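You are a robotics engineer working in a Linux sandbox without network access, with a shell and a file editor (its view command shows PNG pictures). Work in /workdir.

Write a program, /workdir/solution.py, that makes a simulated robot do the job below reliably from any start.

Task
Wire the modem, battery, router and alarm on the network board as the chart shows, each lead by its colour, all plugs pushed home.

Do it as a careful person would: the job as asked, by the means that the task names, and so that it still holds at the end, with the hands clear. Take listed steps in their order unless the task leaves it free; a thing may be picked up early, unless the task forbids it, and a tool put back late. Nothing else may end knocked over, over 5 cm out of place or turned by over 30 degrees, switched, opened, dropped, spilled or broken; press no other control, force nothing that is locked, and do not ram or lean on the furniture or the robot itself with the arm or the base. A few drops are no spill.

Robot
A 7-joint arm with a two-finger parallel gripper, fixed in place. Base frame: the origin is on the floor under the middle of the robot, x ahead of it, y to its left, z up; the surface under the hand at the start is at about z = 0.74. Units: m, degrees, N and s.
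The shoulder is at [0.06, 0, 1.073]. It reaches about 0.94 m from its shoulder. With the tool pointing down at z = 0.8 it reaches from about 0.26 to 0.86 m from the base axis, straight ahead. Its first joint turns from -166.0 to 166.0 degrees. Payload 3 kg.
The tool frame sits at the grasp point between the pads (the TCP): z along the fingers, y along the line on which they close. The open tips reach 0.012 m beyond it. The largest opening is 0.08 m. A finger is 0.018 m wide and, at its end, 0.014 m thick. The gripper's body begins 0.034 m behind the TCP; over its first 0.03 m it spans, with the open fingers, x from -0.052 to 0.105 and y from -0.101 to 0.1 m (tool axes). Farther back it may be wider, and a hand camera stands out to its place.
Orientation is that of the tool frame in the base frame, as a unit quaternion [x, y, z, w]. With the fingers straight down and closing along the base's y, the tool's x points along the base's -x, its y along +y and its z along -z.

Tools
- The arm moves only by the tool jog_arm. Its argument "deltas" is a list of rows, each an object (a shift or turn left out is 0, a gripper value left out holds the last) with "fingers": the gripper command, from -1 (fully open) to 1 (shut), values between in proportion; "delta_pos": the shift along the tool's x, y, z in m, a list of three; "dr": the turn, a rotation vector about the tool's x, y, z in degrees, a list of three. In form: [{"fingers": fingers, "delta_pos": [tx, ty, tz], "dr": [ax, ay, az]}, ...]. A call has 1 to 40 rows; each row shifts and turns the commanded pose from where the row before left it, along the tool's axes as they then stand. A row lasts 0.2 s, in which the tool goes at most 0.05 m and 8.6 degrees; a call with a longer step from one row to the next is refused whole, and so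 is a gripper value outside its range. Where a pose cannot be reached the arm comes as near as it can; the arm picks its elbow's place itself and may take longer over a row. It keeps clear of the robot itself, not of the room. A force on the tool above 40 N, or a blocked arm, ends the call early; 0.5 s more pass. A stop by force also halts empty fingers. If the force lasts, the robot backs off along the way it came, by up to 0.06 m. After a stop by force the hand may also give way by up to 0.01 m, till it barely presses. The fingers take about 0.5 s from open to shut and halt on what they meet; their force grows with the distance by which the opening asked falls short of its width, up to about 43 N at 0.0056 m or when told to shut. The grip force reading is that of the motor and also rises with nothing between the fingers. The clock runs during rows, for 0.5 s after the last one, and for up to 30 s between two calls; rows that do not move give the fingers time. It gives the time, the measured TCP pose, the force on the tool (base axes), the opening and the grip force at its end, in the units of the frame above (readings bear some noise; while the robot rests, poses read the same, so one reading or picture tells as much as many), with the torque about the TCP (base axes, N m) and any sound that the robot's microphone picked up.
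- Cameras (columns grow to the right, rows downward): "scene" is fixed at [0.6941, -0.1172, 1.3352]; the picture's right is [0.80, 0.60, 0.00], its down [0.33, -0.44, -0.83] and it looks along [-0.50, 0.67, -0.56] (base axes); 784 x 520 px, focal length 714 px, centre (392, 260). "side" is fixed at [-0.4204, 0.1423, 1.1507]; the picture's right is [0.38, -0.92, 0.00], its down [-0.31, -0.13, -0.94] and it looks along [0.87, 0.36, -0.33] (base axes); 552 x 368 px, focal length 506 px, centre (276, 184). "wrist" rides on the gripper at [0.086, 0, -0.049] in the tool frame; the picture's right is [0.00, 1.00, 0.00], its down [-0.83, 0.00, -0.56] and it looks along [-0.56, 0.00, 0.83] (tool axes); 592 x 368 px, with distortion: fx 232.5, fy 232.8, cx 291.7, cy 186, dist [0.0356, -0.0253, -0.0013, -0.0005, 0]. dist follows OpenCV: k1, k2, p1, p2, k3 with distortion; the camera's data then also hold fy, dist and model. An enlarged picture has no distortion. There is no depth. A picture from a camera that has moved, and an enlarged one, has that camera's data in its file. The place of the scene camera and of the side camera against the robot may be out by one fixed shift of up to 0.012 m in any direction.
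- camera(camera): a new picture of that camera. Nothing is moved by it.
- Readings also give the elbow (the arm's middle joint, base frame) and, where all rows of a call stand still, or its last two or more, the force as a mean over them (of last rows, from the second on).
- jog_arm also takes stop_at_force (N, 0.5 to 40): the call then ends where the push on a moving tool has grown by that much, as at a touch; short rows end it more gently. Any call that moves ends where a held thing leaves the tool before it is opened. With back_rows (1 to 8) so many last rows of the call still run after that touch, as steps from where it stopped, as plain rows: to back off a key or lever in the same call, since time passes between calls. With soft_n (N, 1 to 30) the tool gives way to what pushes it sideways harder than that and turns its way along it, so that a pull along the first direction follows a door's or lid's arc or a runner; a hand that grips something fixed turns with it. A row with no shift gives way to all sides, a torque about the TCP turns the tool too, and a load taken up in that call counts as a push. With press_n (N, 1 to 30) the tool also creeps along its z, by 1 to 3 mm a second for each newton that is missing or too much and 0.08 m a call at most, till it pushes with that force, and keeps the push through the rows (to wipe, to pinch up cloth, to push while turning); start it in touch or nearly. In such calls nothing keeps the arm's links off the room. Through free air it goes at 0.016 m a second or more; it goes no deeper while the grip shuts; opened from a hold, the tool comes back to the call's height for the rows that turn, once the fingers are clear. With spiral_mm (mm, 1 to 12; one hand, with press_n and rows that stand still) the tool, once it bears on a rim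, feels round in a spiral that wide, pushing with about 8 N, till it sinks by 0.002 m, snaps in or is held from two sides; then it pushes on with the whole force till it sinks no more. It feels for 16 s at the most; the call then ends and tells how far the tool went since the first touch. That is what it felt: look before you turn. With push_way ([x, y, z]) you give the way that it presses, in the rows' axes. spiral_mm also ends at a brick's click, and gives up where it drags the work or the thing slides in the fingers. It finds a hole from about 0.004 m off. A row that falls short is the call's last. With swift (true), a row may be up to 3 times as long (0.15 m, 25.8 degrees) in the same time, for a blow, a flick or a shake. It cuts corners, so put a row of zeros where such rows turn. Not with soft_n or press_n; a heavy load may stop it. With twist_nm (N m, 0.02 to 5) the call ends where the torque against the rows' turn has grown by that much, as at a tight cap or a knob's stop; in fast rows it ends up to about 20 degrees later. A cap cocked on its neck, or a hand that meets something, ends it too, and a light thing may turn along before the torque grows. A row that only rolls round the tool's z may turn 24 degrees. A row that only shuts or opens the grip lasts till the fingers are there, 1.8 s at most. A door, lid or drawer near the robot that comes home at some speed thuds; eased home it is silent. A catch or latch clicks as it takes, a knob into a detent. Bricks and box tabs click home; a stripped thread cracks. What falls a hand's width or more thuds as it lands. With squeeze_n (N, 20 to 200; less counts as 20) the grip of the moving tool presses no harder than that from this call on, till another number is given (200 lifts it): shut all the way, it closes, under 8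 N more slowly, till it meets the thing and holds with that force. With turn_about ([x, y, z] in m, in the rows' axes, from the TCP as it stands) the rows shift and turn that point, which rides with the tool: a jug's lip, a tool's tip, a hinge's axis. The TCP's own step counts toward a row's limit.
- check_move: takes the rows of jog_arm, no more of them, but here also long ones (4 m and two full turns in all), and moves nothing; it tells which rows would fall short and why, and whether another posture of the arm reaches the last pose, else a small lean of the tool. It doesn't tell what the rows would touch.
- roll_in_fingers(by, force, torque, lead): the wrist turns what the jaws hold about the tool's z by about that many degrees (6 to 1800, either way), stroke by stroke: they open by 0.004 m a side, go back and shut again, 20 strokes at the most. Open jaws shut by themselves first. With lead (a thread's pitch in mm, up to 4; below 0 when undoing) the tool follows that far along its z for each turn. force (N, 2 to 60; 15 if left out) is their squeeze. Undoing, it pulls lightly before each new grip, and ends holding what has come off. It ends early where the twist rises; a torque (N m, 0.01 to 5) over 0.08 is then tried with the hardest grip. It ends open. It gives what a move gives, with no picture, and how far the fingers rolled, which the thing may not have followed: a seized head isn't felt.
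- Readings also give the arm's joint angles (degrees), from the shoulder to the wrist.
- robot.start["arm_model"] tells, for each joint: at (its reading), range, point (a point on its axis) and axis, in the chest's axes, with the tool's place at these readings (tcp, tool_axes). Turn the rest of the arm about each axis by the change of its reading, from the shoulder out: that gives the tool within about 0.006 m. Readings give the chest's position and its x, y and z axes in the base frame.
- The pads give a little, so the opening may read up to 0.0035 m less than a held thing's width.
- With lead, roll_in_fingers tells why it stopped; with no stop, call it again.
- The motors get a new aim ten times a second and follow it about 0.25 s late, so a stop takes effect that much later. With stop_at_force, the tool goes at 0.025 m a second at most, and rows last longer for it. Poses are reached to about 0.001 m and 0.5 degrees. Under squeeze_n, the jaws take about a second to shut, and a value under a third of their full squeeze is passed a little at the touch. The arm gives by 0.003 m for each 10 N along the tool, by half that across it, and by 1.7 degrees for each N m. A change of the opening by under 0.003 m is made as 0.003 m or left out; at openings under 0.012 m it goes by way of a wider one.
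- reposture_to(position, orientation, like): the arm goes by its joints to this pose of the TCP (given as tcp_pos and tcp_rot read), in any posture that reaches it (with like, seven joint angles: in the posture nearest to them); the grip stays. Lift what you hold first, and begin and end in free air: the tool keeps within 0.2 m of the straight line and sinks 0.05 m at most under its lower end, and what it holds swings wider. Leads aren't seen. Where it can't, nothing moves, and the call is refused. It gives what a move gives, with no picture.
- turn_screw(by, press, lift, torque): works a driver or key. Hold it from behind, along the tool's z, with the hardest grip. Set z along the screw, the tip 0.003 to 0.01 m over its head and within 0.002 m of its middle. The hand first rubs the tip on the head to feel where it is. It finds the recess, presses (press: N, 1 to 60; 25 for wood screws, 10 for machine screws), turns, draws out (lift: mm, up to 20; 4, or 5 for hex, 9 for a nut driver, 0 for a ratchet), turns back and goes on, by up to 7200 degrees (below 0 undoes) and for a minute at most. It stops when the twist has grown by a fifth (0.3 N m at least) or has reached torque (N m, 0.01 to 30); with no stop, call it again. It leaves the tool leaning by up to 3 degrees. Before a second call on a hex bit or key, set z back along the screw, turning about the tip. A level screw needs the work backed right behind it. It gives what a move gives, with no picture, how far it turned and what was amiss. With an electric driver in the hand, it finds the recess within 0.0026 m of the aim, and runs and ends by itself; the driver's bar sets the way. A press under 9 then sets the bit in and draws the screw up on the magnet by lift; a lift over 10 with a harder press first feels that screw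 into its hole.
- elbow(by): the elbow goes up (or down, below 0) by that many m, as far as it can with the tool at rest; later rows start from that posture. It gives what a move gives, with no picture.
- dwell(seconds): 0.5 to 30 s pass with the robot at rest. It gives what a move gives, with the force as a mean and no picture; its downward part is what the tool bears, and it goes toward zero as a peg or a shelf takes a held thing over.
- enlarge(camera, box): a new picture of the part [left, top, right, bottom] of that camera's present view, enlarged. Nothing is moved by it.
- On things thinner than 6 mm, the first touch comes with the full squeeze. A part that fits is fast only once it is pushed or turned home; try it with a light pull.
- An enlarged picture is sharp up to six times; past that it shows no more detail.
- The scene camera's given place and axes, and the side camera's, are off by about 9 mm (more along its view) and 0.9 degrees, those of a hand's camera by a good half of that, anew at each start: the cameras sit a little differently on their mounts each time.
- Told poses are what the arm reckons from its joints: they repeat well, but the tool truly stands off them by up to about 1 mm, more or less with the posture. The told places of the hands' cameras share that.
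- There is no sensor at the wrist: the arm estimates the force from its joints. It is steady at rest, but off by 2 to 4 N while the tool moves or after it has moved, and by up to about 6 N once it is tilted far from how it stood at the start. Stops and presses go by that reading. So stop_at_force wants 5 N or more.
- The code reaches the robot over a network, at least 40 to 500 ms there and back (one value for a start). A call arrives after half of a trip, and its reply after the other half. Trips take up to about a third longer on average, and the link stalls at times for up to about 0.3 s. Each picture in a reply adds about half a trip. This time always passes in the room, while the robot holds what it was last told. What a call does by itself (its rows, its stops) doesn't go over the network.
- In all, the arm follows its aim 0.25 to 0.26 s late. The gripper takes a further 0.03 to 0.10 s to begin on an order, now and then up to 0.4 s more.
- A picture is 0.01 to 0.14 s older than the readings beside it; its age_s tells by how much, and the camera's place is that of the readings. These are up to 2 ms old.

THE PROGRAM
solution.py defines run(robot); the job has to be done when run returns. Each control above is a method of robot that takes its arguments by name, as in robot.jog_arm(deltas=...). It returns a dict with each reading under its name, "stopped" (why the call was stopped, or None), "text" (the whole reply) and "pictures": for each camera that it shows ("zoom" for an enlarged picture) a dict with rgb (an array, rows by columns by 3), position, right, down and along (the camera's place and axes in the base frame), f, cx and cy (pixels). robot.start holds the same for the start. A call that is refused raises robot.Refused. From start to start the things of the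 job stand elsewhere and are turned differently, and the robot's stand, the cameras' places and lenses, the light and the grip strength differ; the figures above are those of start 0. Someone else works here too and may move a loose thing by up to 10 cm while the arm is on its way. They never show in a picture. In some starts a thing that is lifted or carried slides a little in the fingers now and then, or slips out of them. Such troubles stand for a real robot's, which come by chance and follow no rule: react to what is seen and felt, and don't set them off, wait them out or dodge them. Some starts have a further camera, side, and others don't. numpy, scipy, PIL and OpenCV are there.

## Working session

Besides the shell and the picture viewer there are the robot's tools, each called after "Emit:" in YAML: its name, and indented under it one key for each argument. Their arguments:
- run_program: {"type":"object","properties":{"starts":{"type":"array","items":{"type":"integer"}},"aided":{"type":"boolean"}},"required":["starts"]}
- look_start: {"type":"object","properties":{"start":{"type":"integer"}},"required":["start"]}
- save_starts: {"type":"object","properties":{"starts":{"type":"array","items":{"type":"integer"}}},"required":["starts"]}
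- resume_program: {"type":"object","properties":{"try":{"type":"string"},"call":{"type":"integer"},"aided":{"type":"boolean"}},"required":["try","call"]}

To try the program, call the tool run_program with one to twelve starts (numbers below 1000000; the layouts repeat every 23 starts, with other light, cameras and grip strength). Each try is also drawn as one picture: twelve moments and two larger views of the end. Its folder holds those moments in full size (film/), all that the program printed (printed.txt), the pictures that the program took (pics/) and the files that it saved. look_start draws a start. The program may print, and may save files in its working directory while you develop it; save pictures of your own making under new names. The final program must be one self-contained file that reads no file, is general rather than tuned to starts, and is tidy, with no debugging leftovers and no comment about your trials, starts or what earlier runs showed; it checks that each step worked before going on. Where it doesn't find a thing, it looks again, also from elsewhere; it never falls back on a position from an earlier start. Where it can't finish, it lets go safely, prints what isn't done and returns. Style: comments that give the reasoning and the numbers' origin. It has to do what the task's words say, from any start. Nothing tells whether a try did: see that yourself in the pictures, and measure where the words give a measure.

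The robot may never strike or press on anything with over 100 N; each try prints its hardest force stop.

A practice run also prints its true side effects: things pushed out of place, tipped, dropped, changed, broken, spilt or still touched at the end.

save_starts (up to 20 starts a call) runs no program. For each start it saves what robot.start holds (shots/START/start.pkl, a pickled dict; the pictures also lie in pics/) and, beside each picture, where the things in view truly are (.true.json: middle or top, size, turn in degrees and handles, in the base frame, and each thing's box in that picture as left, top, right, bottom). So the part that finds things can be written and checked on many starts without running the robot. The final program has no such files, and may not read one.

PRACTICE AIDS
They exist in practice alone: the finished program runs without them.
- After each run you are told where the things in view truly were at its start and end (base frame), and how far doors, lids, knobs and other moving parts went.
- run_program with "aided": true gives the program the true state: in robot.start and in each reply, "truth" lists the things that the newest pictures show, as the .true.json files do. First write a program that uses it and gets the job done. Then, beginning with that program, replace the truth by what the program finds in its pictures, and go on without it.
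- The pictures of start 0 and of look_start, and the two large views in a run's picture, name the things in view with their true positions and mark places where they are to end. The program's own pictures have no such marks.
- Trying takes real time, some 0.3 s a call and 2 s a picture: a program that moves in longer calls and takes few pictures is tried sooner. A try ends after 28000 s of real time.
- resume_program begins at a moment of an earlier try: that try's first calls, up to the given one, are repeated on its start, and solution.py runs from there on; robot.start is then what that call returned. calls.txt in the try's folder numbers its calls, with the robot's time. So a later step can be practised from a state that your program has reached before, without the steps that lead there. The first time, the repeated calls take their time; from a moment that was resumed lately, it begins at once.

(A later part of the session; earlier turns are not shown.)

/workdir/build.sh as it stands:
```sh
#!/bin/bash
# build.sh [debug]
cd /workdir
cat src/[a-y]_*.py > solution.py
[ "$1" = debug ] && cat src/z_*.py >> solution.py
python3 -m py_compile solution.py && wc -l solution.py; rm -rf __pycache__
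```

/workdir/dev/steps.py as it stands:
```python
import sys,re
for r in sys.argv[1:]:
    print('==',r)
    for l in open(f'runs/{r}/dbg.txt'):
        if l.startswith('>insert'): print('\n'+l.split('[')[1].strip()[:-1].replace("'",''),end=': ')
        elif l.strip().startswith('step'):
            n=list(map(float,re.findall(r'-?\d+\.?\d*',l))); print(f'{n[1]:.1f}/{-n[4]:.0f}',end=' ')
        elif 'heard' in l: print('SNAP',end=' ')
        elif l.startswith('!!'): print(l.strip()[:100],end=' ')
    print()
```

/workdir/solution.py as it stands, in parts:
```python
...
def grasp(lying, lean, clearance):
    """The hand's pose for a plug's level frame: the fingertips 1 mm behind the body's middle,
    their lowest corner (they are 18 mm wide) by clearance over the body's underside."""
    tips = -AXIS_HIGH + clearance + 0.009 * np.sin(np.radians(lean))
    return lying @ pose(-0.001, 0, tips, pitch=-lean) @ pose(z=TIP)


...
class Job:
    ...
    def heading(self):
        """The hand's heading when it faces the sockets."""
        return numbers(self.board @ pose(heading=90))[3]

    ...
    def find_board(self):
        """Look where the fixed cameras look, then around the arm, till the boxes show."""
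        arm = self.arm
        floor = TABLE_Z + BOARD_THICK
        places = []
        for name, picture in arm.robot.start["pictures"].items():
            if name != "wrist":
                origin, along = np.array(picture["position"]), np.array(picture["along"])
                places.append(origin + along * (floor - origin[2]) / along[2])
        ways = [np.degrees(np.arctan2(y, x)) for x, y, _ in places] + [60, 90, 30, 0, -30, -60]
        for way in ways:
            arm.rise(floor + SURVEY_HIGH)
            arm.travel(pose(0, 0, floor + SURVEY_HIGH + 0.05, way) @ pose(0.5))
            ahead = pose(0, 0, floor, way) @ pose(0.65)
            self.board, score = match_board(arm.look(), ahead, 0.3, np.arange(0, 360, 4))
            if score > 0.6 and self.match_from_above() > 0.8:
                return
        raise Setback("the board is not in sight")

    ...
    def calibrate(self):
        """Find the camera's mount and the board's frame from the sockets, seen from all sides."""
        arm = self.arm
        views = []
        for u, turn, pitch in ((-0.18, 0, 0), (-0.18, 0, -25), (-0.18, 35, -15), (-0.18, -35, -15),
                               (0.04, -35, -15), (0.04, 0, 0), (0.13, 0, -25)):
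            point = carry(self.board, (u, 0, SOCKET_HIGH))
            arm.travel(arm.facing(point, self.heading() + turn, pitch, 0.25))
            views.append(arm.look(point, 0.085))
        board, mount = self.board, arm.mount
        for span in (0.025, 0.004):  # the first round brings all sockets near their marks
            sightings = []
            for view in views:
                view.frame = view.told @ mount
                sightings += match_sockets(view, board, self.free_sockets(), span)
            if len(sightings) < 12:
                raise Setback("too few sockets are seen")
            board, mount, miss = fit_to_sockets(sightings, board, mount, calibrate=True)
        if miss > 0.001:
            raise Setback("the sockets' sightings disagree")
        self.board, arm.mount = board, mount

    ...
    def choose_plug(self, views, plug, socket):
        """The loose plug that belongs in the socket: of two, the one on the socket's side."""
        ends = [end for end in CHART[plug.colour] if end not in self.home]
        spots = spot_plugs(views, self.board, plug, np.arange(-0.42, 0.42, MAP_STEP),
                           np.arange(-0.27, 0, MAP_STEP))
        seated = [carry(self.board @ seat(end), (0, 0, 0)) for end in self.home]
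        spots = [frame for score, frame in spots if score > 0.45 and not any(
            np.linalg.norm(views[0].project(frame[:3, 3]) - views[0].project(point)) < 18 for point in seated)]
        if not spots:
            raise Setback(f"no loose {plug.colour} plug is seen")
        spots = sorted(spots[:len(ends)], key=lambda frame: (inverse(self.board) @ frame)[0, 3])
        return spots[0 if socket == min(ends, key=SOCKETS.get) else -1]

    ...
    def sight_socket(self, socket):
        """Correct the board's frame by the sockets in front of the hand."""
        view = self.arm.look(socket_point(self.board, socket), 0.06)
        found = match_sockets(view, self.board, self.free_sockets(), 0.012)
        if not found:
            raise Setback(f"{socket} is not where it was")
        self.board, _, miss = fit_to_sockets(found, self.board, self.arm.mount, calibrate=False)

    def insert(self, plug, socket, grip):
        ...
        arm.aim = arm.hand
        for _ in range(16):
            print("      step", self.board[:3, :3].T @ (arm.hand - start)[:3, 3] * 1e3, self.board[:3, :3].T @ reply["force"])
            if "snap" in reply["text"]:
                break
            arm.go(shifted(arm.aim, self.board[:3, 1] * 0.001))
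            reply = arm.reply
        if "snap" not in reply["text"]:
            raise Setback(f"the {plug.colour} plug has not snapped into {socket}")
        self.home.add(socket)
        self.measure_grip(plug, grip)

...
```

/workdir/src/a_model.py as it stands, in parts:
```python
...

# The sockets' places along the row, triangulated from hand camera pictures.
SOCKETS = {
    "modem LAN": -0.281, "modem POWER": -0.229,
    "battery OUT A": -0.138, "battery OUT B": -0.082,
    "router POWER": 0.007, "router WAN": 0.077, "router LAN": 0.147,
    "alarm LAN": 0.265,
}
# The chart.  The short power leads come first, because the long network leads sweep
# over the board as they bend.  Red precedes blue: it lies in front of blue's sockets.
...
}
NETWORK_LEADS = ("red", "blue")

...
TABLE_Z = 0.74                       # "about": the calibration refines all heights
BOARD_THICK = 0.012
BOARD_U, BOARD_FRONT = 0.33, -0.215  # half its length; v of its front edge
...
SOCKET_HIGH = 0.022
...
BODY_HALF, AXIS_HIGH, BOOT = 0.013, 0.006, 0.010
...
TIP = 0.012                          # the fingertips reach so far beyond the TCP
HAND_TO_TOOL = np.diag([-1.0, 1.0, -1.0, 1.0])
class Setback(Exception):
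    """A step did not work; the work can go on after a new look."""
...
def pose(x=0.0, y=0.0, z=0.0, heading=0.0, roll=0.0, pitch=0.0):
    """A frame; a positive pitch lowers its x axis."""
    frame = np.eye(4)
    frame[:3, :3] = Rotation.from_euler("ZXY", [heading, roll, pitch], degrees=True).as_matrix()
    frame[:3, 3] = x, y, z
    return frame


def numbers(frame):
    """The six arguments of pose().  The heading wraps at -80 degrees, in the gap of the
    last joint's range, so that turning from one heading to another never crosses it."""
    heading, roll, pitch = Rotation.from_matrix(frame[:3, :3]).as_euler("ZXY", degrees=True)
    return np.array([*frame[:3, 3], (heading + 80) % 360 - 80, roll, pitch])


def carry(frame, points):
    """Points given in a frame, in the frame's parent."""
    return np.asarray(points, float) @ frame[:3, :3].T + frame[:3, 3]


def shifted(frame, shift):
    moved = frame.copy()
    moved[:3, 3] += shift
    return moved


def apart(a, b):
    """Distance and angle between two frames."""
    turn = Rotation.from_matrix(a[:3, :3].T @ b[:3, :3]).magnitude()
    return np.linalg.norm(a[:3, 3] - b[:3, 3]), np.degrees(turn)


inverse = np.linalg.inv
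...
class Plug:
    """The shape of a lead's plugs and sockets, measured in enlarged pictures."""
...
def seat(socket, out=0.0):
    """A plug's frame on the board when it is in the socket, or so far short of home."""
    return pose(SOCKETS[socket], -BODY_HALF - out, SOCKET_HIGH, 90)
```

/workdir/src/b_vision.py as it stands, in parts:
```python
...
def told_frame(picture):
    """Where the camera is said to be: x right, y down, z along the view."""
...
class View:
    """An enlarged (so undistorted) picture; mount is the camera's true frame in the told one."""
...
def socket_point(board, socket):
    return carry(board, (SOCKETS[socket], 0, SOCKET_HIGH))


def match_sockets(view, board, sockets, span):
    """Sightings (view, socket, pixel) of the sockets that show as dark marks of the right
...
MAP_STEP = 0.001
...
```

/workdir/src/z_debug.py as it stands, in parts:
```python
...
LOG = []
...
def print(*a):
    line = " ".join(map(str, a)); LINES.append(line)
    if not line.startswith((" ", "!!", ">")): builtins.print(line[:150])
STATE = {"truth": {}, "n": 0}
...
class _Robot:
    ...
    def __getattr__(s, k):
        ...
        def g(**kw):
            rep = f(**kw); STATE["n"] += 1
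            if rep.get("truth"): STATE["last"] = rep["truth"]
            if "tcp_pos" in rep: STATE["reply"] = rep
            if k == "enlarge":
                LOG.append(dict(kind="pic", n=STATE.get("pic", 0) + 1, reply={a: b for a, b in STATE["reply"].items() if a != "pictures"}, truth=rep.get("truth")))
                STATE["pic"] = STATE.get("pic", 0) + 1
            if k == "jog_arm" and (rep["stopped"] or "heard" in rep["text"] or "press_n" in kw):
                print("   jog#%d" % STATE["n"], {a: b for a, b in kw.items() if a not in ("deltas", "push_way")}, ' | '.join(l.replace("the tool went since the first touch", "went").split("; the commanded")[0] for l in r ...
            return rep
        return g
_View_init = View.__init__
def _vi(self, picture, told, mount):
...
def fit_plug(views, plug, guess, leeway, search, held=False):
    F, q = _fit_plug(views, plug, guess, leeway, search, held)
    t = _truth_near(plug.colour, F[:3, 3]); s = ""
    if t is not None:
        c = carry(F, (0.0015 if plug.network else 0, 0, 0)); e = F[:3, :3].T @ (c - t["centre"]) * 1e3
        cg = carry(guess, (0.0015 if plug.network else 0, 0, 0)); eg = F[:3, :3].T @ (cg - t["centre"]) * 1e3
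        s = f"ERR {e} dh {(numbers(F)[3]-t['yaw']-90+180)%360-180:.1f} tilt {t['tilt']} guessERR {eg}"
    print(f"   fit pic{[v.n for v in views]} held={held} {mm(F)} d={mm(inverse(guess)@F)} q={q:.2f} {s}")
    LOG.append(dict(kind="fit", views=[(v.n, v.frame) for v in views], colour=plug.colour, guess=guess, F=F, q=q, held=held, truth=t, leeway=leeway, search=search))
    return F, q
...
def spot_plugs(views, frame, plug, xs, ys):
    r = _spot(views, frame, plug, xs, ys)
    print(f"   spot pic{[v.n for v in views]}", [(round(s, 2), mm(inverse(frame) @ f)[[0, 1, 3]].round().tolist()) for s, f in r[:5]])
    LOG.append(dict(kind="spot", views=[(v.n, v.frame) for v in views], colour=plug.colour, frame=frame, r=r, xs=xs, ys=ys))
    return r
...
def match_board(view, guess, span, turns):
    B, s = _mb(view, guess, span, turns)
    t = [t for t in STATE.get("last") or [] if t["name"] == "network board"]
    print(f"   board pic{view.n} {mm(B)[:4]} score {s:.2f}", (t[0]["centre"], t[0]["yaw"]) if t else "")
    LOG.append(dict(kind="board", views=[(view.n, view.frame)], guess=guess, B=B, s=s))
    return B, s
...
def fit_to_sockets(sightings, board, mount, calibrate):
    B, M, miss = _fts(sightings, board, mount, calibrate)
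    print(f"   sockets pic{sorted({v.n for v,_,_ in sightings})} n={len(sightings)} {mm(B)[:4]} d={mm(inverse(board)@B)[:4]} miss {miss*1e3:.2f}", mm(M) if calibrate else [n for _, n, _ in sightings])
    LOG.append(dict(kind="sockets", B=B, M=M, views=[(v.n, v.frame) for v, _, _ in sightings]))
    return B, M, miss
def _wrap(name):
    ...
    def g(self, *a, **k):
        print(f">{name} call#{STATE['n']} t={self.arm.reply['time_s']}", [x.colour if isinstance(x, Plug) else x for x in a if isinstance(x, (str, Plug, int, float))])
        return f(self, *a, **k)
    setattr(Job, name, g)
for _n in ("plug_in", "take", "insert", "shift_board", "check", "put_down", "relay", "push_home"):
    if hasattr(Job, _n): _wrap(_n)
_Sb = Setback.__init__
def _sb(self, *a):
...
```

```bash
cd /workdir && python3 dev/steps.py 008_start1 008_start6 008_start8 008_start10 2>&1 | cut -c1-220; python3 - <<'E'
import pickle
L=pickle.load(open('/workdir/runs/008_start10/log.pkl','rb'))
for l in L:
    if l['kind']=='pic' and l['n'] in (29,): print(l['reply']['text']); print({k:v for k,v in l['reply'].items() if k not in('text','truth')})
E
```

```text
== 008_start1

black, modem POWER: 6.2/3 6.2/5 6.3/9 6.3/12 6.6/14 SNAP 9.6/9 
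black, battery OUT A: 8.3/2 8.3/6 8.4/9 SNAP 9.4/9 
white, battery OUT B: 6.3/2 6.3/5 6.3/9 6.3/12 8.2/10 SNAP 9.0/10 
white, router POWER: 6.7/3 6.7/6 6.7/9 6.7/12 8.3/9 9.4/10 SNAP 10.5/10 
red, modem LAN: 12.9/4 12.9/7 12.9/10 13.0/13 14.7/9 SNAP 15.5/9 !! Setback ('the fingers hold 0.0 mm, not the red plug',) call#181 pic 64 
blue, alarm LAN: 11.0/1 11.1/4 11.1/8 11.1/11 11.1/11 11.2/14 13.1/13 13.1/15 SNAP 16.1/10 
blue, router LAN: 9.3/1 9.3/4 9.3/7 9.4/10 10.7/10 11.7/11 SNAP 12.4/11 
== 008_start6

black, modem POWER: 8.3/1 8.3/4 8.3/9 8.4/8 8.6/12 SNAP 11.4/7 
black, battery OUT A: 5.9/-0 5.9/2 5.9/6 5.9/8 6.0/10 6.4/12 6.5/14 7.2/18 9.0/15 SNAP 10.6/13 
white, battery OUT B: SNAP 9.9/0 
white, router POWER: 7.1/-0 7.1/2 7.1/6 7.2/8 7.2/10 9.7/8 SNAP 11.0/7 
red, modem LAN: 9.7/1 9.7/5 9.7/9 9.7/9 9.9/13 10.2/14 10.6/16 12.9/14 SNAP 14.6/13 
red, router WAN: 8.3/0 8.3/4 8.3/8 8.3/8 8.3/13 8.4/14 8.5/16 8.7/20 8.9/22 9.2/24 9.5/26 9.8/28 10.2/29 10.4/31 11.5/3 11.5/5 !! Setback ('the red plug has not snapped into router WAN',) call#209 pic 68 
blue, alarm LAN: 9.8/0 9.8/5 9.8/9 9.8/9 9.9/13 12.3/9 SNAP 12.7/8 
blue, router LAN: SNAP 15.2/-1 
== 008_start8

black, modem POWER: 8.4/1 8.4/4 SNAP 8.5/8 
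black, battery OUT A: 7.9/3 7.9/6 7.9/10 7.9/12 8.0/15 8.3/18 SNAP 11.4/11 
white, battery OUT B: 7.1/2 7.1/5 7.1/8 7.2/12 7.4/14 SNAP 10.3/10 
white, router POWER: 7.6/3 7.6/5 7.5/8 7.7/11 7.7/14 10.5/10 SNAP 11.3/11 
red, modem LAN: !! Setback ('the arm was stopped: stopped in row 6: the held thing left the tool; the commanded pose !! Setback ('the fingers hold 0.0 mm, not the red plug',) call#169 pic 60 
blue, alarm LAN: 11.0/5 11.0/7 11.0/10 11.1/12 11.7/14 11.8/16 12.2/18 12.5/19 13.0/20 SNAP 16.9/12 
blue, router LAN: 7.2/3 7.1/6 7.2/8 7.2/12 7.6/14 7.7/14 8.1/17 8.5/20 8.7/20 SNAP 12.8/14 
== 008_start10

black, modem POWER: 8.3/-0 8.3/3 8.4/6 9.0/8 SNAP 10.1/7 
black, battery OUT A: SNAP 10.9/-2 
white, battery OUT B: 7.3/-1 7.3/4 7.4/6 7.4/6 8.3/7 SNAP 9.3/7 
white, router POWER: 5.6/-2 5.6/1 5.6/5 5.7/8 7.7/6 SNAP 8.6/5 
red, modem LAN: SNAP 14.6/1 
red, router WAN: 8.4/-0 8.4/3 8.4/6 8.6/10 10.7/7 SNAP 11.2/6 
blue, alarm LAN: 12.8/-0 12.8/2 SNAP 13.3/7 
blue, router LAN: SNAP 13.5/-3 
time_s: 115.2
tcp_pos: [0.1282, 0.6608, 0.7799]
tcp_rot: [-0.679, 0.733, -0.018, -0.017]
force: [2.9, 1.8, 0.2]
mean force: [0.73, -6.07, -0.63]
wrist_torque: [-0.39, 0.03, -0.07]
finger_gap: 0.0109
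finger_force: 41.9
joint angles: [68.7, 46.7, 17.3, 95.7, -19.0, 43.3, 9.8]
elbow: [0.1399, 0.2739, 1.2319]
joints allow a turn about the tool's z of: [150.0, -240.0]
the tool went since the first touch: [0.0009, 0.007, 0.0008]
chest position: [0.0001, -0.0, 1.0729]
chest axes: [[1.0, 0.0, 0.0], [0.0, 1.0, 0.0], [0.0, 0.0, 1.0]]
heard: snap
stopped in row 5: it sank and bears again, or is held from two sides; the commanded pose is now the measured one
{'stopped': 'stopped in row 5: it sank and bears again, or is held from two sides; the commanded pose is now the measured one', 'time_s': 115.2, 'tcp_pos': [0.1282, 0.6608, 0.7799], 'tcp_rot': [-0.679, 0.733, -0.018, -0.017], 'force': [2.9, 1.8, 0.2], 'mean force': [0.73, -6.07, -0.63], 'wrist_torque': [-0.39, 0.03, -0.07], 'finger_gap': 0.0109, 'finger_force': 41.9, 'joint angles': [68.7, 46.7, 17.3, 95.7, -19.0, 43.3, 9.8], 'elbow': [0.1399, 0.2739, 1.2319], "joints allow a turn about the tool's z of": [150.0, -240.0], 'the tool went since the first touch': [0.0009, 0.007, 0.0008], 'chest position': [0.0001, -0.0, 1.0729], 'chest axes': [[1.0, 0.0, 0.0], [0.0, 1.0, 0.0], [0.0, 0.0, 1.0]], 'heard': 'snap', 'stopped in row 5': 'it sank and bears again, or is held from two sides; the commanded pose is now the measured one'}
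```

```bash
cd /workdir && cp -r src dev/src_v1 && cat > src/c_arm.py <<'E'


# ---------------------------------------------------------------- the arm

class Arm:
    """Moves the hand frame and takes pictures with the hand camera."""

    def __init__(self, robot):
        self.robot = robot
        self.reply = robot.start
        self.aim = self.hand  # rows count from the commanded pose, so it is tracked here
        self.shoulder = np.array(robot.start["chest position"]) + (0.06, 0, 0)
        self.lens = robot.start["pictures"]["wrist"]
        self.camera = inverse(self.hand) @ told_frame(self.lens)
        self.mount = np.eye(4)
        self.snapped = False

    @property
    def hand(self):
        tool = np.eye(4)
        tool[:3, :3] = Rotation.from_quat(self.reply["tcp_rot"]).as_matrix()
        tool[:3, 3] = self.reply["tcp_pos"]
        return tool @ HAND_TO_TOOL

    @property
    def gap(self):
        return self.reply["finger_gap"]

    @property
    def force(self):
        return np.array(self.reply["force"])

    def overreach(self, hand):
        """By how much a pose lies beyond the arm's reach.  The wrist's last two joints sit
        0.207 m behind the TCP and 0.088 m aside; arm and forearm span 0.719 m, of which
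        0.011 m are left so that the elbow is never quite straight."""
        wrist = carry(hand, (0, 0, 0.207)) - self.shoulder
        along = wrist @ hand[:3, 2]
        return np.hypot(along, np.linalg.norm(wrist - along * hand[:3, 2]) - 0.088) - 0.708

    def spare_turn(self, frame):
        """The least turn that brings a frame's heading within the last joint's range, which
        runs from 119 degrees right of the arm to 209 left; 9 are kept in hand."""
        x, y, _, heading, _, _ = numbers(frame)
        arm = np.degrees(np.arctan2(y, x))
        low, high = max(arm - 110, -78), min(arm + 200, 278)
        if low <= heading <= high:
            return 0.0
        return min((low - heading) % 360, -((heading - high) % 360), key=abs)

    def jog(self, rows, **options):
        try:
            self.reply = self.robot.jog_arm(deltas=rows, **options)
        except self.robot.Refused as refusal:
            raise Setback(f"a move was refused: {refusal}") from None
        self.snapped |= "snap" in str(self.reply.get("heard"))
        if self.reply["stopped"]:
            self.aim = self.hand
        return not self.reply["stopped"]

    def go(self, *targets, step=0.035, **options):
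        """Through the targets, by step (m) and 7 degrees a row at most.  False if stopped."""
        frames = [self.aim]
        for target in targets:
            start, end = numbers(frames[-1]), numbers(target)
            change = abs(end - start)
            count = int(max(np.linalg.norm(change[:3]) / step, change[3:].sum() / 7)) + 1
            frames += [pose(*at) for at in np.linspace(start, end, count + 1)[1:]]
        rows = []
        for a, b in zip(frames, frames[1:]):
            move = inverse(a @ HAND_TO_TOOL) @ b @ HAND_TO_TOOL
            rows.append({"delta_pos": move[:3, 3].tolist(),
                         "dr": Rotation.from_matrix(move[:3, :3]).as_rotvec(degrees=True).tolist()})
        if not all(self.jog(rows[first:first + 40], **options) for first in range(0, len(rows), 40)):
            return False
        self.aim = frames[-1]
        return True

    def travel(self, *targets, **options):
        """A move through free air, which must arrive."""
        for way in (targets, targets[-1:], targets[-1:]):
            if not self.go(*way, **options):
                raise Setback("the arm was " + self.reply["stopped"].split(";")[0])
            distance, angle = apart(self.hand, self.aim)
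            if distance < 0.002 and angle < 1:  # twice what poses are reached to
                return
            self.aim = self.hand
        if distance > 0.005 or angle > 2:
            raise Setback("the arm does not reach its pose")

    def feel(self, target):
        """A slow move that ends at a touch: 8 N is twice the force reading's error."""
        return self.go(target, step=0.005, stop_at_force=8)

    def rise(self, height):
        """Straight up to that height, if the hand is under it."""
        if self.aim[2, 3] < height:
            self.go(shifted(self.aim, (0, 0, height - self.aim[2, 3])), step=0.02)

    def open_to(self, gap):
        self.jog([{"fingers": 1 - 2 * min(gap, 0.08) / 0.08}])

    def look(self, point=None, radius=None, box=None):
        """A view of all that the hand camera sees, of a box in it, or of a point's surroundings."""
        size = np.array(self.lens["rgb"].shape[1::-1])
        if point is not None:
            seen = carry(inverse(self.hand @ self.camera @ self.mount), point)
            half = np.minimum(self.lens["f"] * radius / seen[2] * size / size[1], size / 2)
            middle = self.lens["f"] * seen[:2] / seen[2] + (self.lens["cx"], self.lens["cy"])
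            middle = np.clip(middle, half, size - half)
            box = [*middle - half, *middle + half]
        box = [0, 0, *size] if box is None else box
        picture = self.robot.enlarge(camera="wrist", box=[int(edge) for edge in box])["pictures"]["zoom"]
        # The picture's own position is up to 2 mm off the TCP's readings, which steer the hand.
        told = told_frame(picture)
        told[:3, 3] = (self.hand @ self.camera)[:3, 3]
        return View(picture, told, self.mount)

    def face(self, point, heading, pitch, distance):
        """Go where the point is in the middle of the picture."""
        hand = pose(heading=heading, pitch=pitch)
        self.travel(shifted(hand, point - carry(hand @ self.camera @ self.mount, (0, 0, distance))))
E
cat > src/d_job.py <<'E'


# ---------------------------------------------------------------- the job

TRAVEL_HIGH = 0.10       # TCP over the board: the fingertips clear the boxes and all cords
CARRY_HIGH = 0.045       # a carried plug's axis over the board: clear of seated plugs
SURVEY_HIGH = 0.31       # the whole board is in view, and the fingers clear the chart's top
OPEN_V = -0.08           # from here outward there are no seated plugs, and their cords hang slack
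LEANS = (5, 10, 15, 20)  # with more, the camera would touch the board as a plug is taken
PLAY = 0.009             # the fingers open so much wider than a plug; more would catch cords
HOME_PUSH = 13           # N: a snapped plug that bears this much is at its socket's bottom
MOST_PUSH = 21           # N: beyond this the loose board slides away
ATTEMPTS, ROUNDS = 5, 3


def grasp(lying, lean):
    """The hand's pose for a plug's level frame: the fingertips 1 mm behind the body's middle,
    their lowest corner (they are 18 mm wide) 1.5 mm over the body's underside."""
    tips = -AXIS_HIGH + 0.0015 + 0.009 * np.sin(np.radians(lean))
    return lying @ pose(-0.001, 0, tips, pitch=-lean) @ pose(z=TIP)


def between_pads(grip):
    """A plug's frame in the hand, less what the flat pads rule out: it can only slide and pitch."""
    x, _, z, _, _, pitch = numbers(grip)
    return pose(x, 0, z, pitch=pitch)


class Job:
    def __init__(self, robot):
        self.arm = Arm(robot)
        self.board = None
        self.calibrated = False
        self.pulled = 0.0  # how far the board's corner has been drawn toward the robot
        self.grip = None   # the held plug's frame in the hand
        self.home = set()  # the sockets whose plugs have snapped in

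    def heading(self):
        """The hand's heading when it faces the sockets."""
        return numbers(self.board @ pose(heading=90))[3]

    def on_board(self, frame):
        """A frame's u, v and height."""
        return (inverse(self.board) @ frame)[:3, 3]

    def free_sockets(self):
        return [socket for socket in SOCKETS if socket not in self.home]

    # ------------------------------------------------------------ finding the board

    def find_board(self):
        """Look where the fixed cameras look, then around the arm, till the boxes show."""
        arm = self.arm
        floor = TABLE_Z + BOARD_THICK if self.board is None else self.board[2, 3]
        places = []
        for name, picture in arm.robot.start["pictures"].items():
            if name != "wrist":
                origin, along = np.array(picture["position"]), np.array(picture["along"])
                places.append(origin + along * (floor - origin[2]) / along[2])
        for way in [np.degrees(np.arctan2(y, x)) for x, y, _ in places] + [60, 90, 30, 0, -30, -60]:
            arm.rise(floor + SURVEY_HIGH)
            arm.travel(pose(0, 0, floor + SURVEY_HIGH + 0.05, way) @ pose(0.5))
            ahead = pose(0, 0, floor, way) @ pose(0.65)
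            rough, score = match_board(arm.look(), ahead, 0.3, np.arange(0, 360, 4))
            if score > 0.6 and self.match_from_above(rough):
                return
        raise Setback("the board is not in sight")

    def match_from_above(self, guess):
        """Go over the board and find it near the guess.  The true boxes correlate by 0.9."""
        self.arm.travel(guess @ pose(0, -0.15, SURVEY_HIGH, 90))
        board, score = match_board(self.arm.look(), guess, 0.14, np.arange(-24, 25, 3))
        if score < 0.75:
            return False
        # Unless the board has moved, its sockets have told its place better than the boxes can.
        distance, angle = apart(guess, board)
        self.board = guess if self.calibrated and distance < 0.004 and angle < 0.7 else board
        return True

    def calibrate(self):
        """Find the camera's mount and the board's frame from the sockets.  Seen from all
        sides they part the camera's place from the board's; from near and far, its turn."""
        arm = self.arm
        arm.open_to(0.08)
        views = []
        for u, turn, pitch, distance in (
                (-0.18, 0, 0, 0.33), (-0.18, 0, -25, 0.25), (-0.18, 35, -15, 0.25), (-0.25, 35, -10, 0.15),
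                (-0.11, 0, 0, 0.14), (-0.11, -35, -15, 0.16), (0.04, -35, -15, 0.25), (0.04, 0, -15, 0.16),
                (0.13, 0, -25, 0.25)):
            point = carry(self.board, (u, 0, SOCKET_HIGH))
            arm.face(point, self.heading() + turn, pitch, distance)
            views.append(arm.look(point, 0.34 * distance))
        board, mount = self.board, arm.mount
        for span in (0.025, 0.004):  # the first round brings all sockets near their marks
            sightings = []
            for view in views:
                view.frame = view.told @ mount
                sightings += match_sockets(view, board, SOCKETS, span)
            if len(sightings) < 15:
                raise Setback("too few sockets are seen")
            board, mount, miss = fit_to_sockets(sightings, board, mount, calibrate=True)
        if miss > 0.001:
            raise Setback("the sockets' sightings disagree")
        self.board, arm.mount, self.calibrated = board, mount, True

    def survey(self):
        """End up over the board, knowing where it is now."""
        if self.board is None or not self.match_from_above(self.board):
            self.find_board()
        if not self.calibrated:
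            self.calibrate()
            self.survey()
        elif apart(self.arm.hand, self.board @ pose(0, -0.15, SURVEY_HIGH, 90))[0] > 0.02:
            self.match_from_above(self.board)

    # ------------------------------------------------------------ moving the board

    def push_board(self, side, distance):
        """Push the board's right (1) or left (-1) edge, near its front corner, with the shut
        fingertips.  A push so far off the middle also swings the board round, so that the
        corner comes forward by 0.6 of what it goes along the row; the fingers follow it."""
        arm = self.arm
        inward, forward = -side * self.board[:3, 0], -self.board[:3, 1]
        # The fingertips, 18 mm wide, come down 9 mm off the edge and 3 mm over the table.
        upright = self.board @ pose(side * (BOARD_U + 0.018), BOARD_FRONT + 0.02,
                                    TIP - BOARD_THICK + 0.003, 90 + 90 * side)
        hands = [upright @ pose(pitch=pitch) for pitch in range(0, 25, 6)]
        hand = next((hand for hand in hands if arm.overreach(hand) < -0.005), hands[-1])
        arm.open_to(0)
        arm.travel(shifted(hand, (0, 0, TRAVEL_HIGH)), shifted(hand, (0, 0, 0.04)))
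        arm.feel(hand)
        if apart(arm.hand, hand)[0] > 0.005:
            raise Setback("the fingers do not get down beside the board")
        # The arm gives by 6 mm under the 19 N that it takes, and is kept from riding up.
        braced = shifted(hand, inward * (0.009 + 0.006) + (0, 0, -0.005))
        end = shifted(braced, (0.85 * inward + 0.53 * forward) * distance)
        arm.go(braced, end, step=0.004)
        self.pulled = max(self.pulled + side * distance, 0)
        arm.go(shifted(arm.aim, -0.015 * inward + (0, 0, 0.005)), step=0.005)
        arm.rise(self.board[2, 3] + TRAVEL_HIGH)
        self.survey()

    def bring_board_in_reach(self):
        """Draw the board nearer if a socket is barely in reach.  A socket at the far end gains
        0.7 of the corner's way; 0.08 m of that move the board's middle by 0.04 m."""
        def lack():
            return max(self.arm.overreach(grasp(self.board @ seat(socket), LEANS[-1]))
                       for socket in self.free_sockets())

        while lack() > -0.008 and self.pulled < 0.07:
            self.push_board(1, min((lack() + 0.02) / 0.7, 0.04, 0.08 - self.pulled))

    def put_board_back(self):
        """Pushed at the mirrored place, the board swings back the way it came."""
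        self.survey()
        while self.pulled > 0.005:
            self.push_board(-1, min(self.pulled, 0.04))

    # ------------------------------------------------------------ finding a plug

    def loose_plugs(self, views, plug, socket):
        """Where the lead's loose plugs seem to lie, the likeliest for this socket first.  While
        both are loose, that is the one on the socket's side, so that the cord is not crossed."""
        eye = views[0].frame[:3, 3]

        def at_height(point, height):  # what is seen in line with the point
            return eye + (point - eye) * (self.board[2, 3] + height - eye[2]) / (point[2] - eye[2])

        seated = [at_height((self.board @ seat(end))[:3, 3], AXIS_HIGH) for end in self.home]
        spots = []
        for score, frame in spot_plugs(views, self.board, plug, np.arange(-0.42, 0.42, MAP_STEP),
                                       np.arange(-0.28, 0, MAP_STEP)):
            if all(np.linalg.norm(frame[:3, 3] - point) > 0.015 for point in seated):
                u, v, _ = self.on_board(frame)
                if abs(u) > BOARD_U or v < BOARD_FRONT:
                    frame[:3, 3] = at_height(frame[:3, 3], AXIS_HIGH - BOARD_THICK)
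                spots.append((score, frame))
        ends = [end for end in CHART[plug.colour] if end not in self.home]
        # A plug in plain view scores over 0.7, a stretch of cord or a shadow under 0.5.
        sure = sorted((frame for score, frame in spots[:len(ends)] if score > 0.55),
                      key=lambda frame: self.on_board(frame)[0], reverse=socket != min(ends, key=SOCKETS.get))
        return sure + [frame for _, frame in spots[len(sure):3]]

    def sight_plug(self, plug, spot):
        """The frame of the plug at a spot, from two close views, or None if there is none.
        The first looks at it from the side, the second from right above its grasp."""
        arm = self.arm
        point, heading = spot[:3, 3], numbers(spot)[3]
        aside = self.heading() - heading
        arm.face(point, heading + np.copysign(max(abs(aside), 45), aside), -10, 0.19)
        views = [arm.look(point, 0.05)]
        around = np.arange(-0.04, 0.04, MAP_STEP)
        spots = spot_plugs(views, pose(*point - (0, 0, AXIS_HIGH)), plug, around, around)
        if not spots:
            return None
        lying, share = fit_plug(views, plug, spots[0][1], (4, 4, 1, 10, 3, 3), 0.004)
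        if share < 0.45:
            return None
        arm.open_to(plug.width + PLAY)
        arm.travel(shifted(grasp(self.squared(lying), LEANS[0]), (0, 0, 0.06)))
        views.append(arm.look(lying[:3, 3], 0.035))
        lying, share = fit_plug(views, plug, lying, (4, 4, 4, 5, 3, 3), 0.004)
        return lying if share > 0.55 else None

    def find_plug(self, plug, socket):
        """The frame of the loose plug for a socket.  If it does not show from over the
        board's middle, it is looked for from nearer, along the board."""
        arm = self.arm
        for u in (None, -0.2, 0.0, 0.2):
            if u is None:
                views = [arm.look(box=[left, 0, left + 320, 200]) for left in (0, 272)]
            else:
                arm.face(carry(self.board, (u, -0.12, 0)), self.heading(), -5, 0.25)
                views = [arm.look()]
            for spot in self.loose_plugs(views, plug, socket):
                lying = self.sight_plug(plug, spot)
                if lying is not None:
                    return lying
                arm.rise(self.board[2, 3] + TRAVEL_HIGH)
        raise Setback(f"no loose {plug.colour} plug is seen")

    def plug_at(self, plug, socket):
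        """How far short of home the socket's plug is, or None if it has none."""
        view = self.arm.look((self.board @ seat(socket))[:3, 3], 0.04)
        fits = [fit_plug([view], plug, self.board @ seat(socket, out), (4, 2, 0.1, 1, 0.3, 0.3), 0.003)
                for out in (0, 0.004, 0.008)]
        frame, share = max(fits, key=lambda fit: fit[1])
        out = -BODY_HALF - self.on_board(frame)[1]
        return out if share > 0.55 and out < plug.nose else None

    # ------------------------------------------------------------ taking a plug

    def squared(self, lying):
        """A lying plug's frame as the shutting fingers leave it: level, and turned to a
        heading that the wrist can take."""
        x, y, z, heading, _, _ = numbers(lying)
        return pose(x, y, z, heading + self.arm.spare_turn(lying))

    def lean_for(self, socket):
        """The least lean that has the socket in reach, with 0.025 m over to make up for a slide."""
        return next((lean for lean in LEANS
                     if self.arm.overreach(grasp(self.board @ seat(socket), lean)) < -0.025), LEANS[-1])

    def check_hold(self, plug):
        if abs(self.arm.gap + 0.0011 - plug.width) > 0.001:  # the pads give by 1.1 mm
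            raise Setback(f"the fingers do not hold the {plug.colour} plug")

    def drag_clear(self, lying):
        """Press a fingertip on a plug that the fingers cannot get round, and draw it 0.03 m
        toward the middle of the board's open part."""
        arm = self.arm
        arm.rise(self.board[2, 3] + TRAVEL_HIGH)
        arm.open_to(0)
        u, v, height = self.on_board(lying)
        hand = self.board @ pose(u, min(v + 0.003, -0.013), height + TIP, 90)
        arm.travel(shifted(hand, (0, 0, 0.05)))
        arm.feel(hand)
        pressed = shifted(arm.hand, (0, 0, -0.002))
        arm.go(pressed, shifted(pressed, self.board[:3, 1] * np.copysign(0.03, -0.11 - v)), step=0.005)

    def take(self, plug, lying, socket):
        arm = self.arm
        squared = self.squared(lying)
        lean = self.lean_for(socket)
        # Beside the boxes a leaning hand's body would come down on them.
        if self.on_board(squared)[1] > OPEN_V and squared[:3, 0] @ self.board[:3, 1] < 0.8:
            lean = LEANS[0]
        hand = grasp(squared, lean)
        askew = abs(arm.spare_turn(lying))
        if askew:
            arm.open_to(plug.width + PLAY + 0.025 * np.sin(np.radians(askew)))
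        arm.travel(shifted(hand, (0, 0, 0.045)))
        arm.feel(hand)
        # A finger may end on a cord; 6 mm higher than planned it still holds the body's upper half.
        if arm.hand[2, 3] > hand[2, 3] + 0.006:
            self.drag_clear(lying)
            raise Setback(f"the fingers do not get round the {plug.colour} plug")
        arm.open_to(0)
        self.check_hold(plug)
        self.grip = between_pads(inverse(arm.hand) @ squared @ pose(pitch=numbers(lying)[5]))

    def take_at_socket(self, plug, socket, out):
        """Grip a plug that sticks in its socket, and give way to it so that it is not wedged."""
        arm = self.arm
        sticking = self.board @ seat(socket, out)
        hand = grasp(sticking, self.lean_for(socket))
        arm.open_to(plug.width + PLAY)
        arm.travel(shifted(hand, (0, 0, 0.04) - 0.004 * self.board[:3, 1]))
        arm.feel(hand)
        arm.open_to(0)
        self.check_hold(plug)
        arm.go(arm.hand)
        self.grip = between_pads(inverse(arm.hand) @ sticking)

    def measure_grip(self, plug):
        """Follow the plug if it has slid.  It turns about the pads, mostly nose up, as the
        cord drags.  A true fit has over 0.8 of its outline on edges, a false one under 0.65."""
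        arm = self.arm
        self.check_hold(plug)
        view = arm.look((arm.hand @ self.grip)[:3, 3], 0.022)
        best = 0
        for pitch in (0, -10, 10, -20):
            guess = arm.hand @ pose(z=-0.004, pitch=pitch) @ pose(z=0.004) @ self.grip
            seen, share = fit_plug([view], plug, guess, (0.4, 1, 0.4, 1, 1, 3), 0.003, held=True)
            if share > best:
                best, grip = share, between_pads(inverse(arm.hand) @ seen)
            if best > 0.8:
                break
        if best < 0.4:
            raise Setback(f"the {plug.colour} plug does not show between the fingers")
        if best > 0.7:
            self.grip = grip

    def let_go(self):
        """Leave a held plug in the socket that it has entered, or lay it on the board.  Then rise."""
        arm = self.arm
        if self.grip is not None and arm.gap > 0.005:
            _, v, height = self.on_board(arm.hand @ self.grip)
            if v < -BODY_HALF - 0.007:
                arm.go(shifted(arm.aim, self.board[:3, 1] * min(-0.06 - v, 0)), step=0.01)
                arm.feel(shifted(arm.aim, (0, 0, AXIS_HIGH + 0.001 - height)))
        self.grip = None
        if 0.005 < arm.gap < 0.02:
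            arm.open_to(arm.gap + PLAY)
        if self.board is not None:
            arm.rise(self.board[2, 3] + TRAVEL_HIGH)

    # ------------------------------------------------------------ plugging in

    def holding(self, socket, out, aside=0.0, up=0.0):
        """The hand's pose that has the held plug so far short of home."""
        return self.board @ pose(aside, 0, up) @ seat(socket, out) @ inverse(self.grip)

    def short_of_home(self):
        return -BODY_HALF - self.on_board(self.arm.hand @ self.grip)[1]

    def lift(self):
        """A cord may run under a seated plug, so its plug is drawn into the open before it rises."""
        arm = self.arm
        _, v, height = self.on_board(arm.hand @ self.grip)
        raised = shifted(arm.aim, (0, 0, 0.008))
        drawn = shifted(raised, self.board[:3, 1] * min(OPEN_V - v, 0))
        arm.travel(raised, drawn, shifted(drawn, (0, 0, CARRY_HIGH - height - 0.008)), step=0.01)

    def sight_socket(self, socket):
        """Correct the board's frame by the sockets in view.  The hand stands 0.05 m aside, so
        that the fingers do not hide the socket, on the side where seated plugs are farther."""
        def room(side):
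            gaps = [side * (SOCKETS[other] - SOCKETS[socket]) for other in self.home]
            return min([gap for gap in gaps if gap > 0] + [0.1]), -side * SOCKETS[socket]

        self.arm.travel(self.holding(socket, 0.04, 0.05 * max((-1, 1), key=room), 0.036), step=0.015)
        view = self.arm.look(socket_point(self.board, socket), 0.06)
        found = match_sockets(view, self.board, self.free_sockets(), 0.012)
        if not found:
            raise Setback(f"{socket} is not where it was")
        self.board, _, _ = fit_to_sockets(found, self.board, self.arm.mount, calibrate=False)

    def check_approach(self, socket):
        """Pitched forward by over 8 degrees, the fingers would meet the box before the plug is home."""
        hand = self.holding(socket, 0)
        if self.arm.overreach(hand) > 0 or numbers(hand)[5] > 8:
            raise Setback(f"the plug sits wrong in the fingers for {socket}")

    def enter(self, plug, socket):
        """Bring the plug's nose into the socket.  8 N find the hole without moving the board."""
        arm = self.arm
        self.check_approach(socket)
        arm.travel(self.holding(socket, 0.05, 0, 0.006), step=0.015)
        for _ in range(2):
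            for out in (0.03, plug.nose + 0.003):
                self.measure_grip(plug)
                self.check_approach(socket)
                if not arm.feel(self.holding(socket, out)):
                    self.check_hold(plug)
            way = (arm.hand @ HAND_TO_TOOL)[:3, :3].T @ self.board[:3, 1]
            arm.snapped = False
            arm.jog([{}] * 5, press_n=8, push_way=way.tolist(), spiral_mm=4)
            arm.aim = arm.hand
            self.check_hold(plug)
            if arm.snapped or self.short_of_home() < plug.nose - 0.003:
                return
            arm.travel(self.holding(socket, 0.04), step=0.005)
        raise Setback(f"the {plug.colour} plug does not find {socket}")

    def push_home(self, plug, socket):
        """Push on by millimetres, some 3 N each, giving way to what would wedge the plug."""
        arm = self.arm
        way = self.board[:3, 1]
        for _ in range(24):
            push = -arm.force @ way
            if push > (HOME_PUSH if arm.snapped else MOST_PUSH) or self.short_of_home() < -0.004:
                break
            sideways = arm.force + push * way
            give = sideways / 8000 if np.linalg.norm(sideways) > 5 else 0  # about a third of it
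            if not arm.go(shifted(arm.aim, 0.001 * way + give)):
                break
        arm.go(arm.hand)
        self.check_hold(plug)
        return arm.snapped

    def holds_fast(self):
        """Draw the plug back with a light pull; True if it stays."""
        arm = self.arm
        arm.feel(shifted(arm.aim, -0.02 * self.board[:3, 1]))
        return self.short_of_home() < 0.003

    def plug_in(self, plug, socket):
        self.survey()
        self.bring_board_in_reach()
        out = self.plug_at(plug, socket)
        if out is None:
            self.take(plug, self.find_plug(plug, socket), socket)
            self.lift()
            self.sight_socket(socket)
            self.enter(plug, socket)
            done = self.push_home(plug, socket)
        else:
            self.arm.snapped = False
            self.take_at_socket(plug, socket, out)
            done = self.push_home(plug, socket) or self.holds_fast()
        if not done:
            raise Setback(f"the {plug.colour} plug has not snapped into {socket}")
        self.home.add(socket)
        self.let_go()

    def check(self):
        """Strike off what is not seen to be in its socket any more."""
        self.survey()
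        for colour, socket in ORDER:
            out = self.plug_at(Plug(colour), socket)
            if out is None or out > 0.003:
                self.home.discard(socket)

    def persist(self, step, *arguments):
        """Try a step till it works, letting go after each setback."""
        for _ in range(ATTEMPTS):
            try:
                step(*arguments)
                return True
            except Setback as setback:
                print(f"Setback: {setback}.")
                self.let_go()
        return False

    def work(self):
        if not self.persist(self.survey):
            return
        for _ in range(ROUNDS):
            for colour, socket in ORDER:
                if socket not in self.home:
                    self.persist(self.plug_in, Plug(colour), socket)
            self.persist(self.put_board_back)
            self.persist(self.check)
            if not self.free_sockets():
                return


def run(robot):
    job = Job(robot)
    try:
        job.work()
    except (Setback, robot.Refused) as trouble:
        print(f"Stopped: {trouble}.")
        job.let_go()
    missing = [f"the {colour} plug in {socket}" for colour, socket in ORDER if socket not in job.home]
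    print("Not done: " + ", ".join(missing) + "." if missing else "All eight plugs are home.")
E
python3 - <<'E'
import re
p='/workdir/src/a_model.py'; s=open(p).read()
old=s[s.index("# The chart."):s.index("NETWORK_LEADS")]
new='''# The chart, in the order of work.  The short power leads come first, because the long
# network leads sweep over the board as they bend.  Red lies in front of blue's sockets,
# so it precedes blue; the alarm, farthest from the arm, gets blue's nearest end.
CHART = {
    "black": ("modem POWER", "battery OUT A"),
    "white": ("battery OUT B", "router POWER"),
    "red": ("modem LAN", "router WAN"),
    "blue": ("alarm LAN", "router LAN"),
}
ORDER = [(colour, socket) for colour, ends in CHART.items() for socket in ends]
'''
s=s.replace(old,new); open(p,'w').write(s)
p='/workdir/src/z_debug.py'; s=open(p).read()
s=s.replace('''for _n in ("plug_in", "take", "insert", "shift_board", "check", "put_down", "relay", "push_home"):''','''for _n in ("plug_in", "take", "enter", "push_board", "check", "drag_clear", "take_at_socket", "push_home", "holds_fast", "let_go"):''')
s=s.replace('''        return f(self, *a, **k)
    setattr''','''        STATE["job"] = self; STATE["in"] = name
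        try: return f(self, *a, **k)
        finally: STATE["in"] = None
    setattr''')
s=s.replace('''            return rep
        return g
_View''','''            if k == "jog_arm" and STATE.get("in") in ("push_home", "holds_fast"):
                j = STATE["job"]; T = np.eye(4); T[:3, :3] = Rotation.from_quat(rep["tcp_rot"]).as_matrix(); T[:3, 3] = rep["tcp_pos"]
                print("      step", j.on_board(T @ HAND_TO_TOOL @ j.grip) * 1e3 + [0, 13, -22], j.board[:3, :3].T @ rep["force"])
            return rep
        return g
_View''')
s=s.replace('''_Sb = Setback''','''_pa = Job.plug_at
def _plug_at(self, plug, socket):
    STATE["quiet"] = True; n = len(LOG)
    r = _pa(self, plug, socket); STATE["quiet"] = False
    print("   plug_at", plug.colour, socket, "pic", STATE["pic"], None if r is None else round(r * 1e3, 1), [round(float(l["q"]), 2) for l in LOG[n:] if l["kind"] == "fit"])
    return r
Job.plug_at = _plug_at
_Sb = Setback''')
s=s.replace('''    print(f"   fit pic''','''    if not STATE.get("quiet"): print(f"   fit pic''')
open(p,'w').write(s)
E
cat > dev/steps.py <<'E'
import sys,re,glob
for r in sys.argv[1:]:
  for d in sorted(glob.glob(f'/workdir/runs/{int(r.split("_")[0]):03d}_start'+(r.split('_')[1] if '_' in r else '*'))):
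    print('==',d[14:],end='')
    for l in open(d+'/dbg.txt'):
        if l.startswith('>plug_in'): print('\n'+l.split('[')[1].strip()[:-1].replace("'",''),end=': ')
        elif l.startswith(('>push_board','>drag','>take_at','>holds','>check')): print(l.split()[0]+l[l.index('['):].strip()[:12],end=' ')
        elif l.strip().startswith('step'):
            n=list(map(float,re.findall(r'-?\d+\.?\d*',l))); print(f'{-n[1]:.1f}/{-n[4]:.0f}',end=' ')
        elif 'heard' in l: print(re.search(r'heard: (\w+)',l).group(1).upper(),end=' ')
        elif l.startswith('!!'): print(l.strip()[:120],end=' ')
        elif 'plug_at' in l and 'None' not in l: print('at='+l.split('pic')[1].split()[1],end=' ')
    print()
E
./build.sh debug
```

```text
1118 solution.py
```

Emit:
run_program:
  starts: [1,5,6,8]
  aided: true

```text
start 1: the program ran to its end; ended at 377 s after 314 calls; force stops 0; side effects: none; picture: runs/009_start1/film.png
truly, at the start (base frame, m): red lead middle [0.335, 0.604, 0.754]; red network plug middle [0.071, 0.608, 0.758], turned 89.0 degrees; red network plug middle [0.598, 0.601, 0.758], turned -91.0 degrees; black lead middle [0.254, 0.558, 0.754]; black power plug middle [0.117, 0.559, 0.758], turned 89.0 degrees; black power plug middle [0.391, 0.556, 0.758], turned -91.0 degrees; blue lead middle [0.393, 0.508, 0.755]; blue network plug middle [0.205, 0.51, 0.758], turned 89.0 degrees; blue network plug middle [0.582, 0.505, 0.758], turned -91.0 degrees; white lead middle [0.313, 0.461, 0.754]; white power plug middle [0.166, 0.463, 0.758], turned 89.0 degrees; white power plug middle [0.459, 0.459, 0.758], turned -91.0 degrees; network board middle [0.335, 0.599, 0.766], turned -1.0 degrees
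truly, at the end (base frame, m): red lead middle [0.231, 0.534, 0.759]; red network plug middle [0.054, 0.641, 0.773], turned 0.0 degrees; red network plug middle [0.412, 0.636, 0.773], turned -1.0 degrees; black lead middle [0.157, 0.564, 0.765]; black power plug middle [0.106, 0.639, 0.773], turned -1.0 degrees; black power plug middle [0.197, 0.637, 0.773], turned -1.0 degrees; blue lead middle [0.532, 0.534, 0.762]; blue network plug middle [0.482, 0.635, 0.773], turned -1.0 degrees; blue network plug middle [0.6, 0.633, 0.773], turned 0.0 degrees; white lead middle [0.303, 0.557, 0.763]; white power plug middle [0.253, 0.637, 0.773], turned -1.0 degrees; white power plug middle [0.342, 0.635, 0.773], turned 0.0 degrees; network board middle [0.334, 0.604, 0.766], turned -1.0 degrees
All eight plugs are home.

start 5: the program ran to its end; ended at 494 s after 350 calls; force stops 0; side effects: none; picture: runs/009_start5/film.png
truly, at the start (base frame, m): red lead middle [0.349, 0.642, 0.754]; red network plug middle [0.085, 0.639, 0.758], turned 91.0 degrees; red network plug middle [0.612, 0.644, 0.758], turned -89.0 degrees; black lead middle [0.269, 0.593, 0.754]; black power plug middle [0.132, 0.591, 0.758], turned 91.0 degrees; black power plug middle [0.406, 0.594, 0.758], turned -89.0 degrees; blue lead middle [0.41, 0.546, 0.755]; blue network plug middle [0.221, 0.544, 0.758], turned 91.0 degrees; blue network plug middle [0.598, 0.548, 0.758], turned -89.0 degrees; white lead middle [0.33, 0.497, 0.754]; white power plug middle [0.183, 0.496, 0.758], turned 91.0 degrees; white power plug middle [0.477, 0.499, 0.758], turned -89.0 degrees
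truly, at the end (base frame, m): red lead middle [0.248, 0.557, 0.759]; red network plug middle [0.07, 0.661, 0.773], turned 1.0 degrees; red network plug middle [0.428, 0.664, 0.773], turned 0.0 degrees; black lead middle [0.174, 0.586, 0.766]; black power plug middle [0.122, 0.659, 0.773], turned 0.0 degrees; black power plug middle [0.213, 0.66, 0.773], turned 1.0 degrees; blue lead middle [0.549, 0.566, 0.762]; blue network plug middle [0.498, 0.665, 0.773], turned 0.0 degrees; blue network plug middle [0.616, 0.666, 0.773], turned 1.0 degrees; white lead middle [0.32, 0.582, 0.763]; white power plug middle [0.268, 0.661, 0.773], turned 0.0 degrees; white power plug middle [0.358, 0.662, 0.773], turned 1.0 degrees; network board middle [0.351, 0.63, 0.766], turned 1.0 degrees
All eight plugs are home.

start 6: the program ran to its end; ended at 379 s after 312 calls; force stops 0; side effects: none; picture: runs/009_start6/film.png
truly, at the start (base frame, m): red lead middle [0.249, 0.555, 0.754]; red network plug middle [-0.014, 0.546, 0.758], turned 92.0 degrees; red network plug middle [0.512, 0.563, 0.758], turned -88.0 degrees; black lead middle [0.171, 0.504, 0.754]; black power plug middle [0.034, 0.5, 0.758], turned 92.0 degrees; black power plug middle [0.307, 0.508, 0.758], turned -88.0 degrees; blue lead middle [0.312, 0.461, 0.755]; blue network plug middle [0.124, 0.455, 0.758], turned 92.0 degrees; blue network plug middle [0.5, 0.467, 0.758], turned -88.0 degrees; white lead middle [0.234, 0.41, 0.754]; white power plug middle [0.087, 0.405, 0.758], turned 92.0 degrees; white power plug middle [0.38, 0.415, 0.758], turned -88.0 degrees
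truly, at the end (base frame, m): red lead middle [0.149, 0.476, 0.759]; red network plug middle [-0.033, 0.575, 0.773], turned 2.0 degrees; red network plug middle [0.325, 0.587, 0.773], turned 2.0 degrees; black lead middle [0.074, 0.503, 0.766]; black power plug middle [0.019, 0.575, 0.773], turned 1.0 degrees; black power plug middle [0.111, 0.577, 0.773], turned 3.0 degrees; blue lead middle [0.45, 0.491, 0.762]; blue network plug middle [0.395, 0.589, 0.773], turned 2.0 degrees; blue network plug middle [0.513, 0.593, 0.773], turned 2.0 degrees; white lead middle [0.22, 0.503, 0.763]; white power plug middle [0.166, 0.579, 0.773], turned 1.0 degrees; white power plug middle [0.255, 0.582, 0.773], turned 3.0 degrees; network board middle [0.249, 0.551, 0.766], turned 2.0 degrees
All eight plugs are home.

start 8: the program ran to its end; ended at 680 s after 503 calls; force stops 0; side effects: none; picture: runs/009_start8/film.png
truly, at the start (base frame, m): red lead middle [0.343, 0.588, 0.754]; red network plug middle [0.08, 0.573, 0.758], turned 93.0 degrees; red network plug middle [0.606, 0.602, 0.758], turned -87.0 degrees; black lead middle [0.266, 0.535, 0.754]; black power plug middle [0.129, 0.528, 0.758], turned 93.0 degrees; black power plug middle [0.402, 0.543, 0.758], turned -87.0 degrees; blue lead middle [0.408, 0.495, 0.755]; blue network plug middle [0.22, 0.485, 0.758], turned 93.0 degrees; blue network plug middle [0.596, 0.506, 0.758], turned -87.0 degrees; white lead middle [0.331, 0.443, 0.754]; white power plug middle [0.184, 0.435, 0.758], turned 93.0 degrees; white power plug middle [0.477, 0.451, 0.758], turned -87.0 degrees; network board middle [0.343, 0.583, 0.766], turned 3.0 degrees
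truly, at the end (base frame, m): red lead middle [0.23, 0.543, 0.759]; red network plug middle [0.056, 0.653, 0.773], turned -1.0 degrees; red network plug middle [0.414, 0.644, 0.773], turned -2.0 degrees; black lead middle [0.158, 0.574, 0.765]; black power plug middle [0.108, 0.649, 0.773], turned -1.0 degrees; black power plug middle [0.199, 0.646, 0.773], turned -1.0 degrees; blue lead middle [0.532, 0.541, 0.762]; blue network plug middle [0.483, 0.642, 0.773], turned -2.0 degrees; blue network plug middle [0.602, 0.638, 0.773], turned -1.0 degrees; white lead middle [0.304, 0.566, 0.762]; white power plug middle [0.254, 0.646, 0.773], turned -2.0 degrees; white power plug middle [0.344, 0.644, 0.773], turned -1.0 degrees; network board middle [0.336, 0.613, 0.766], turned -2.0 degrees
All eight plugs are home.
```

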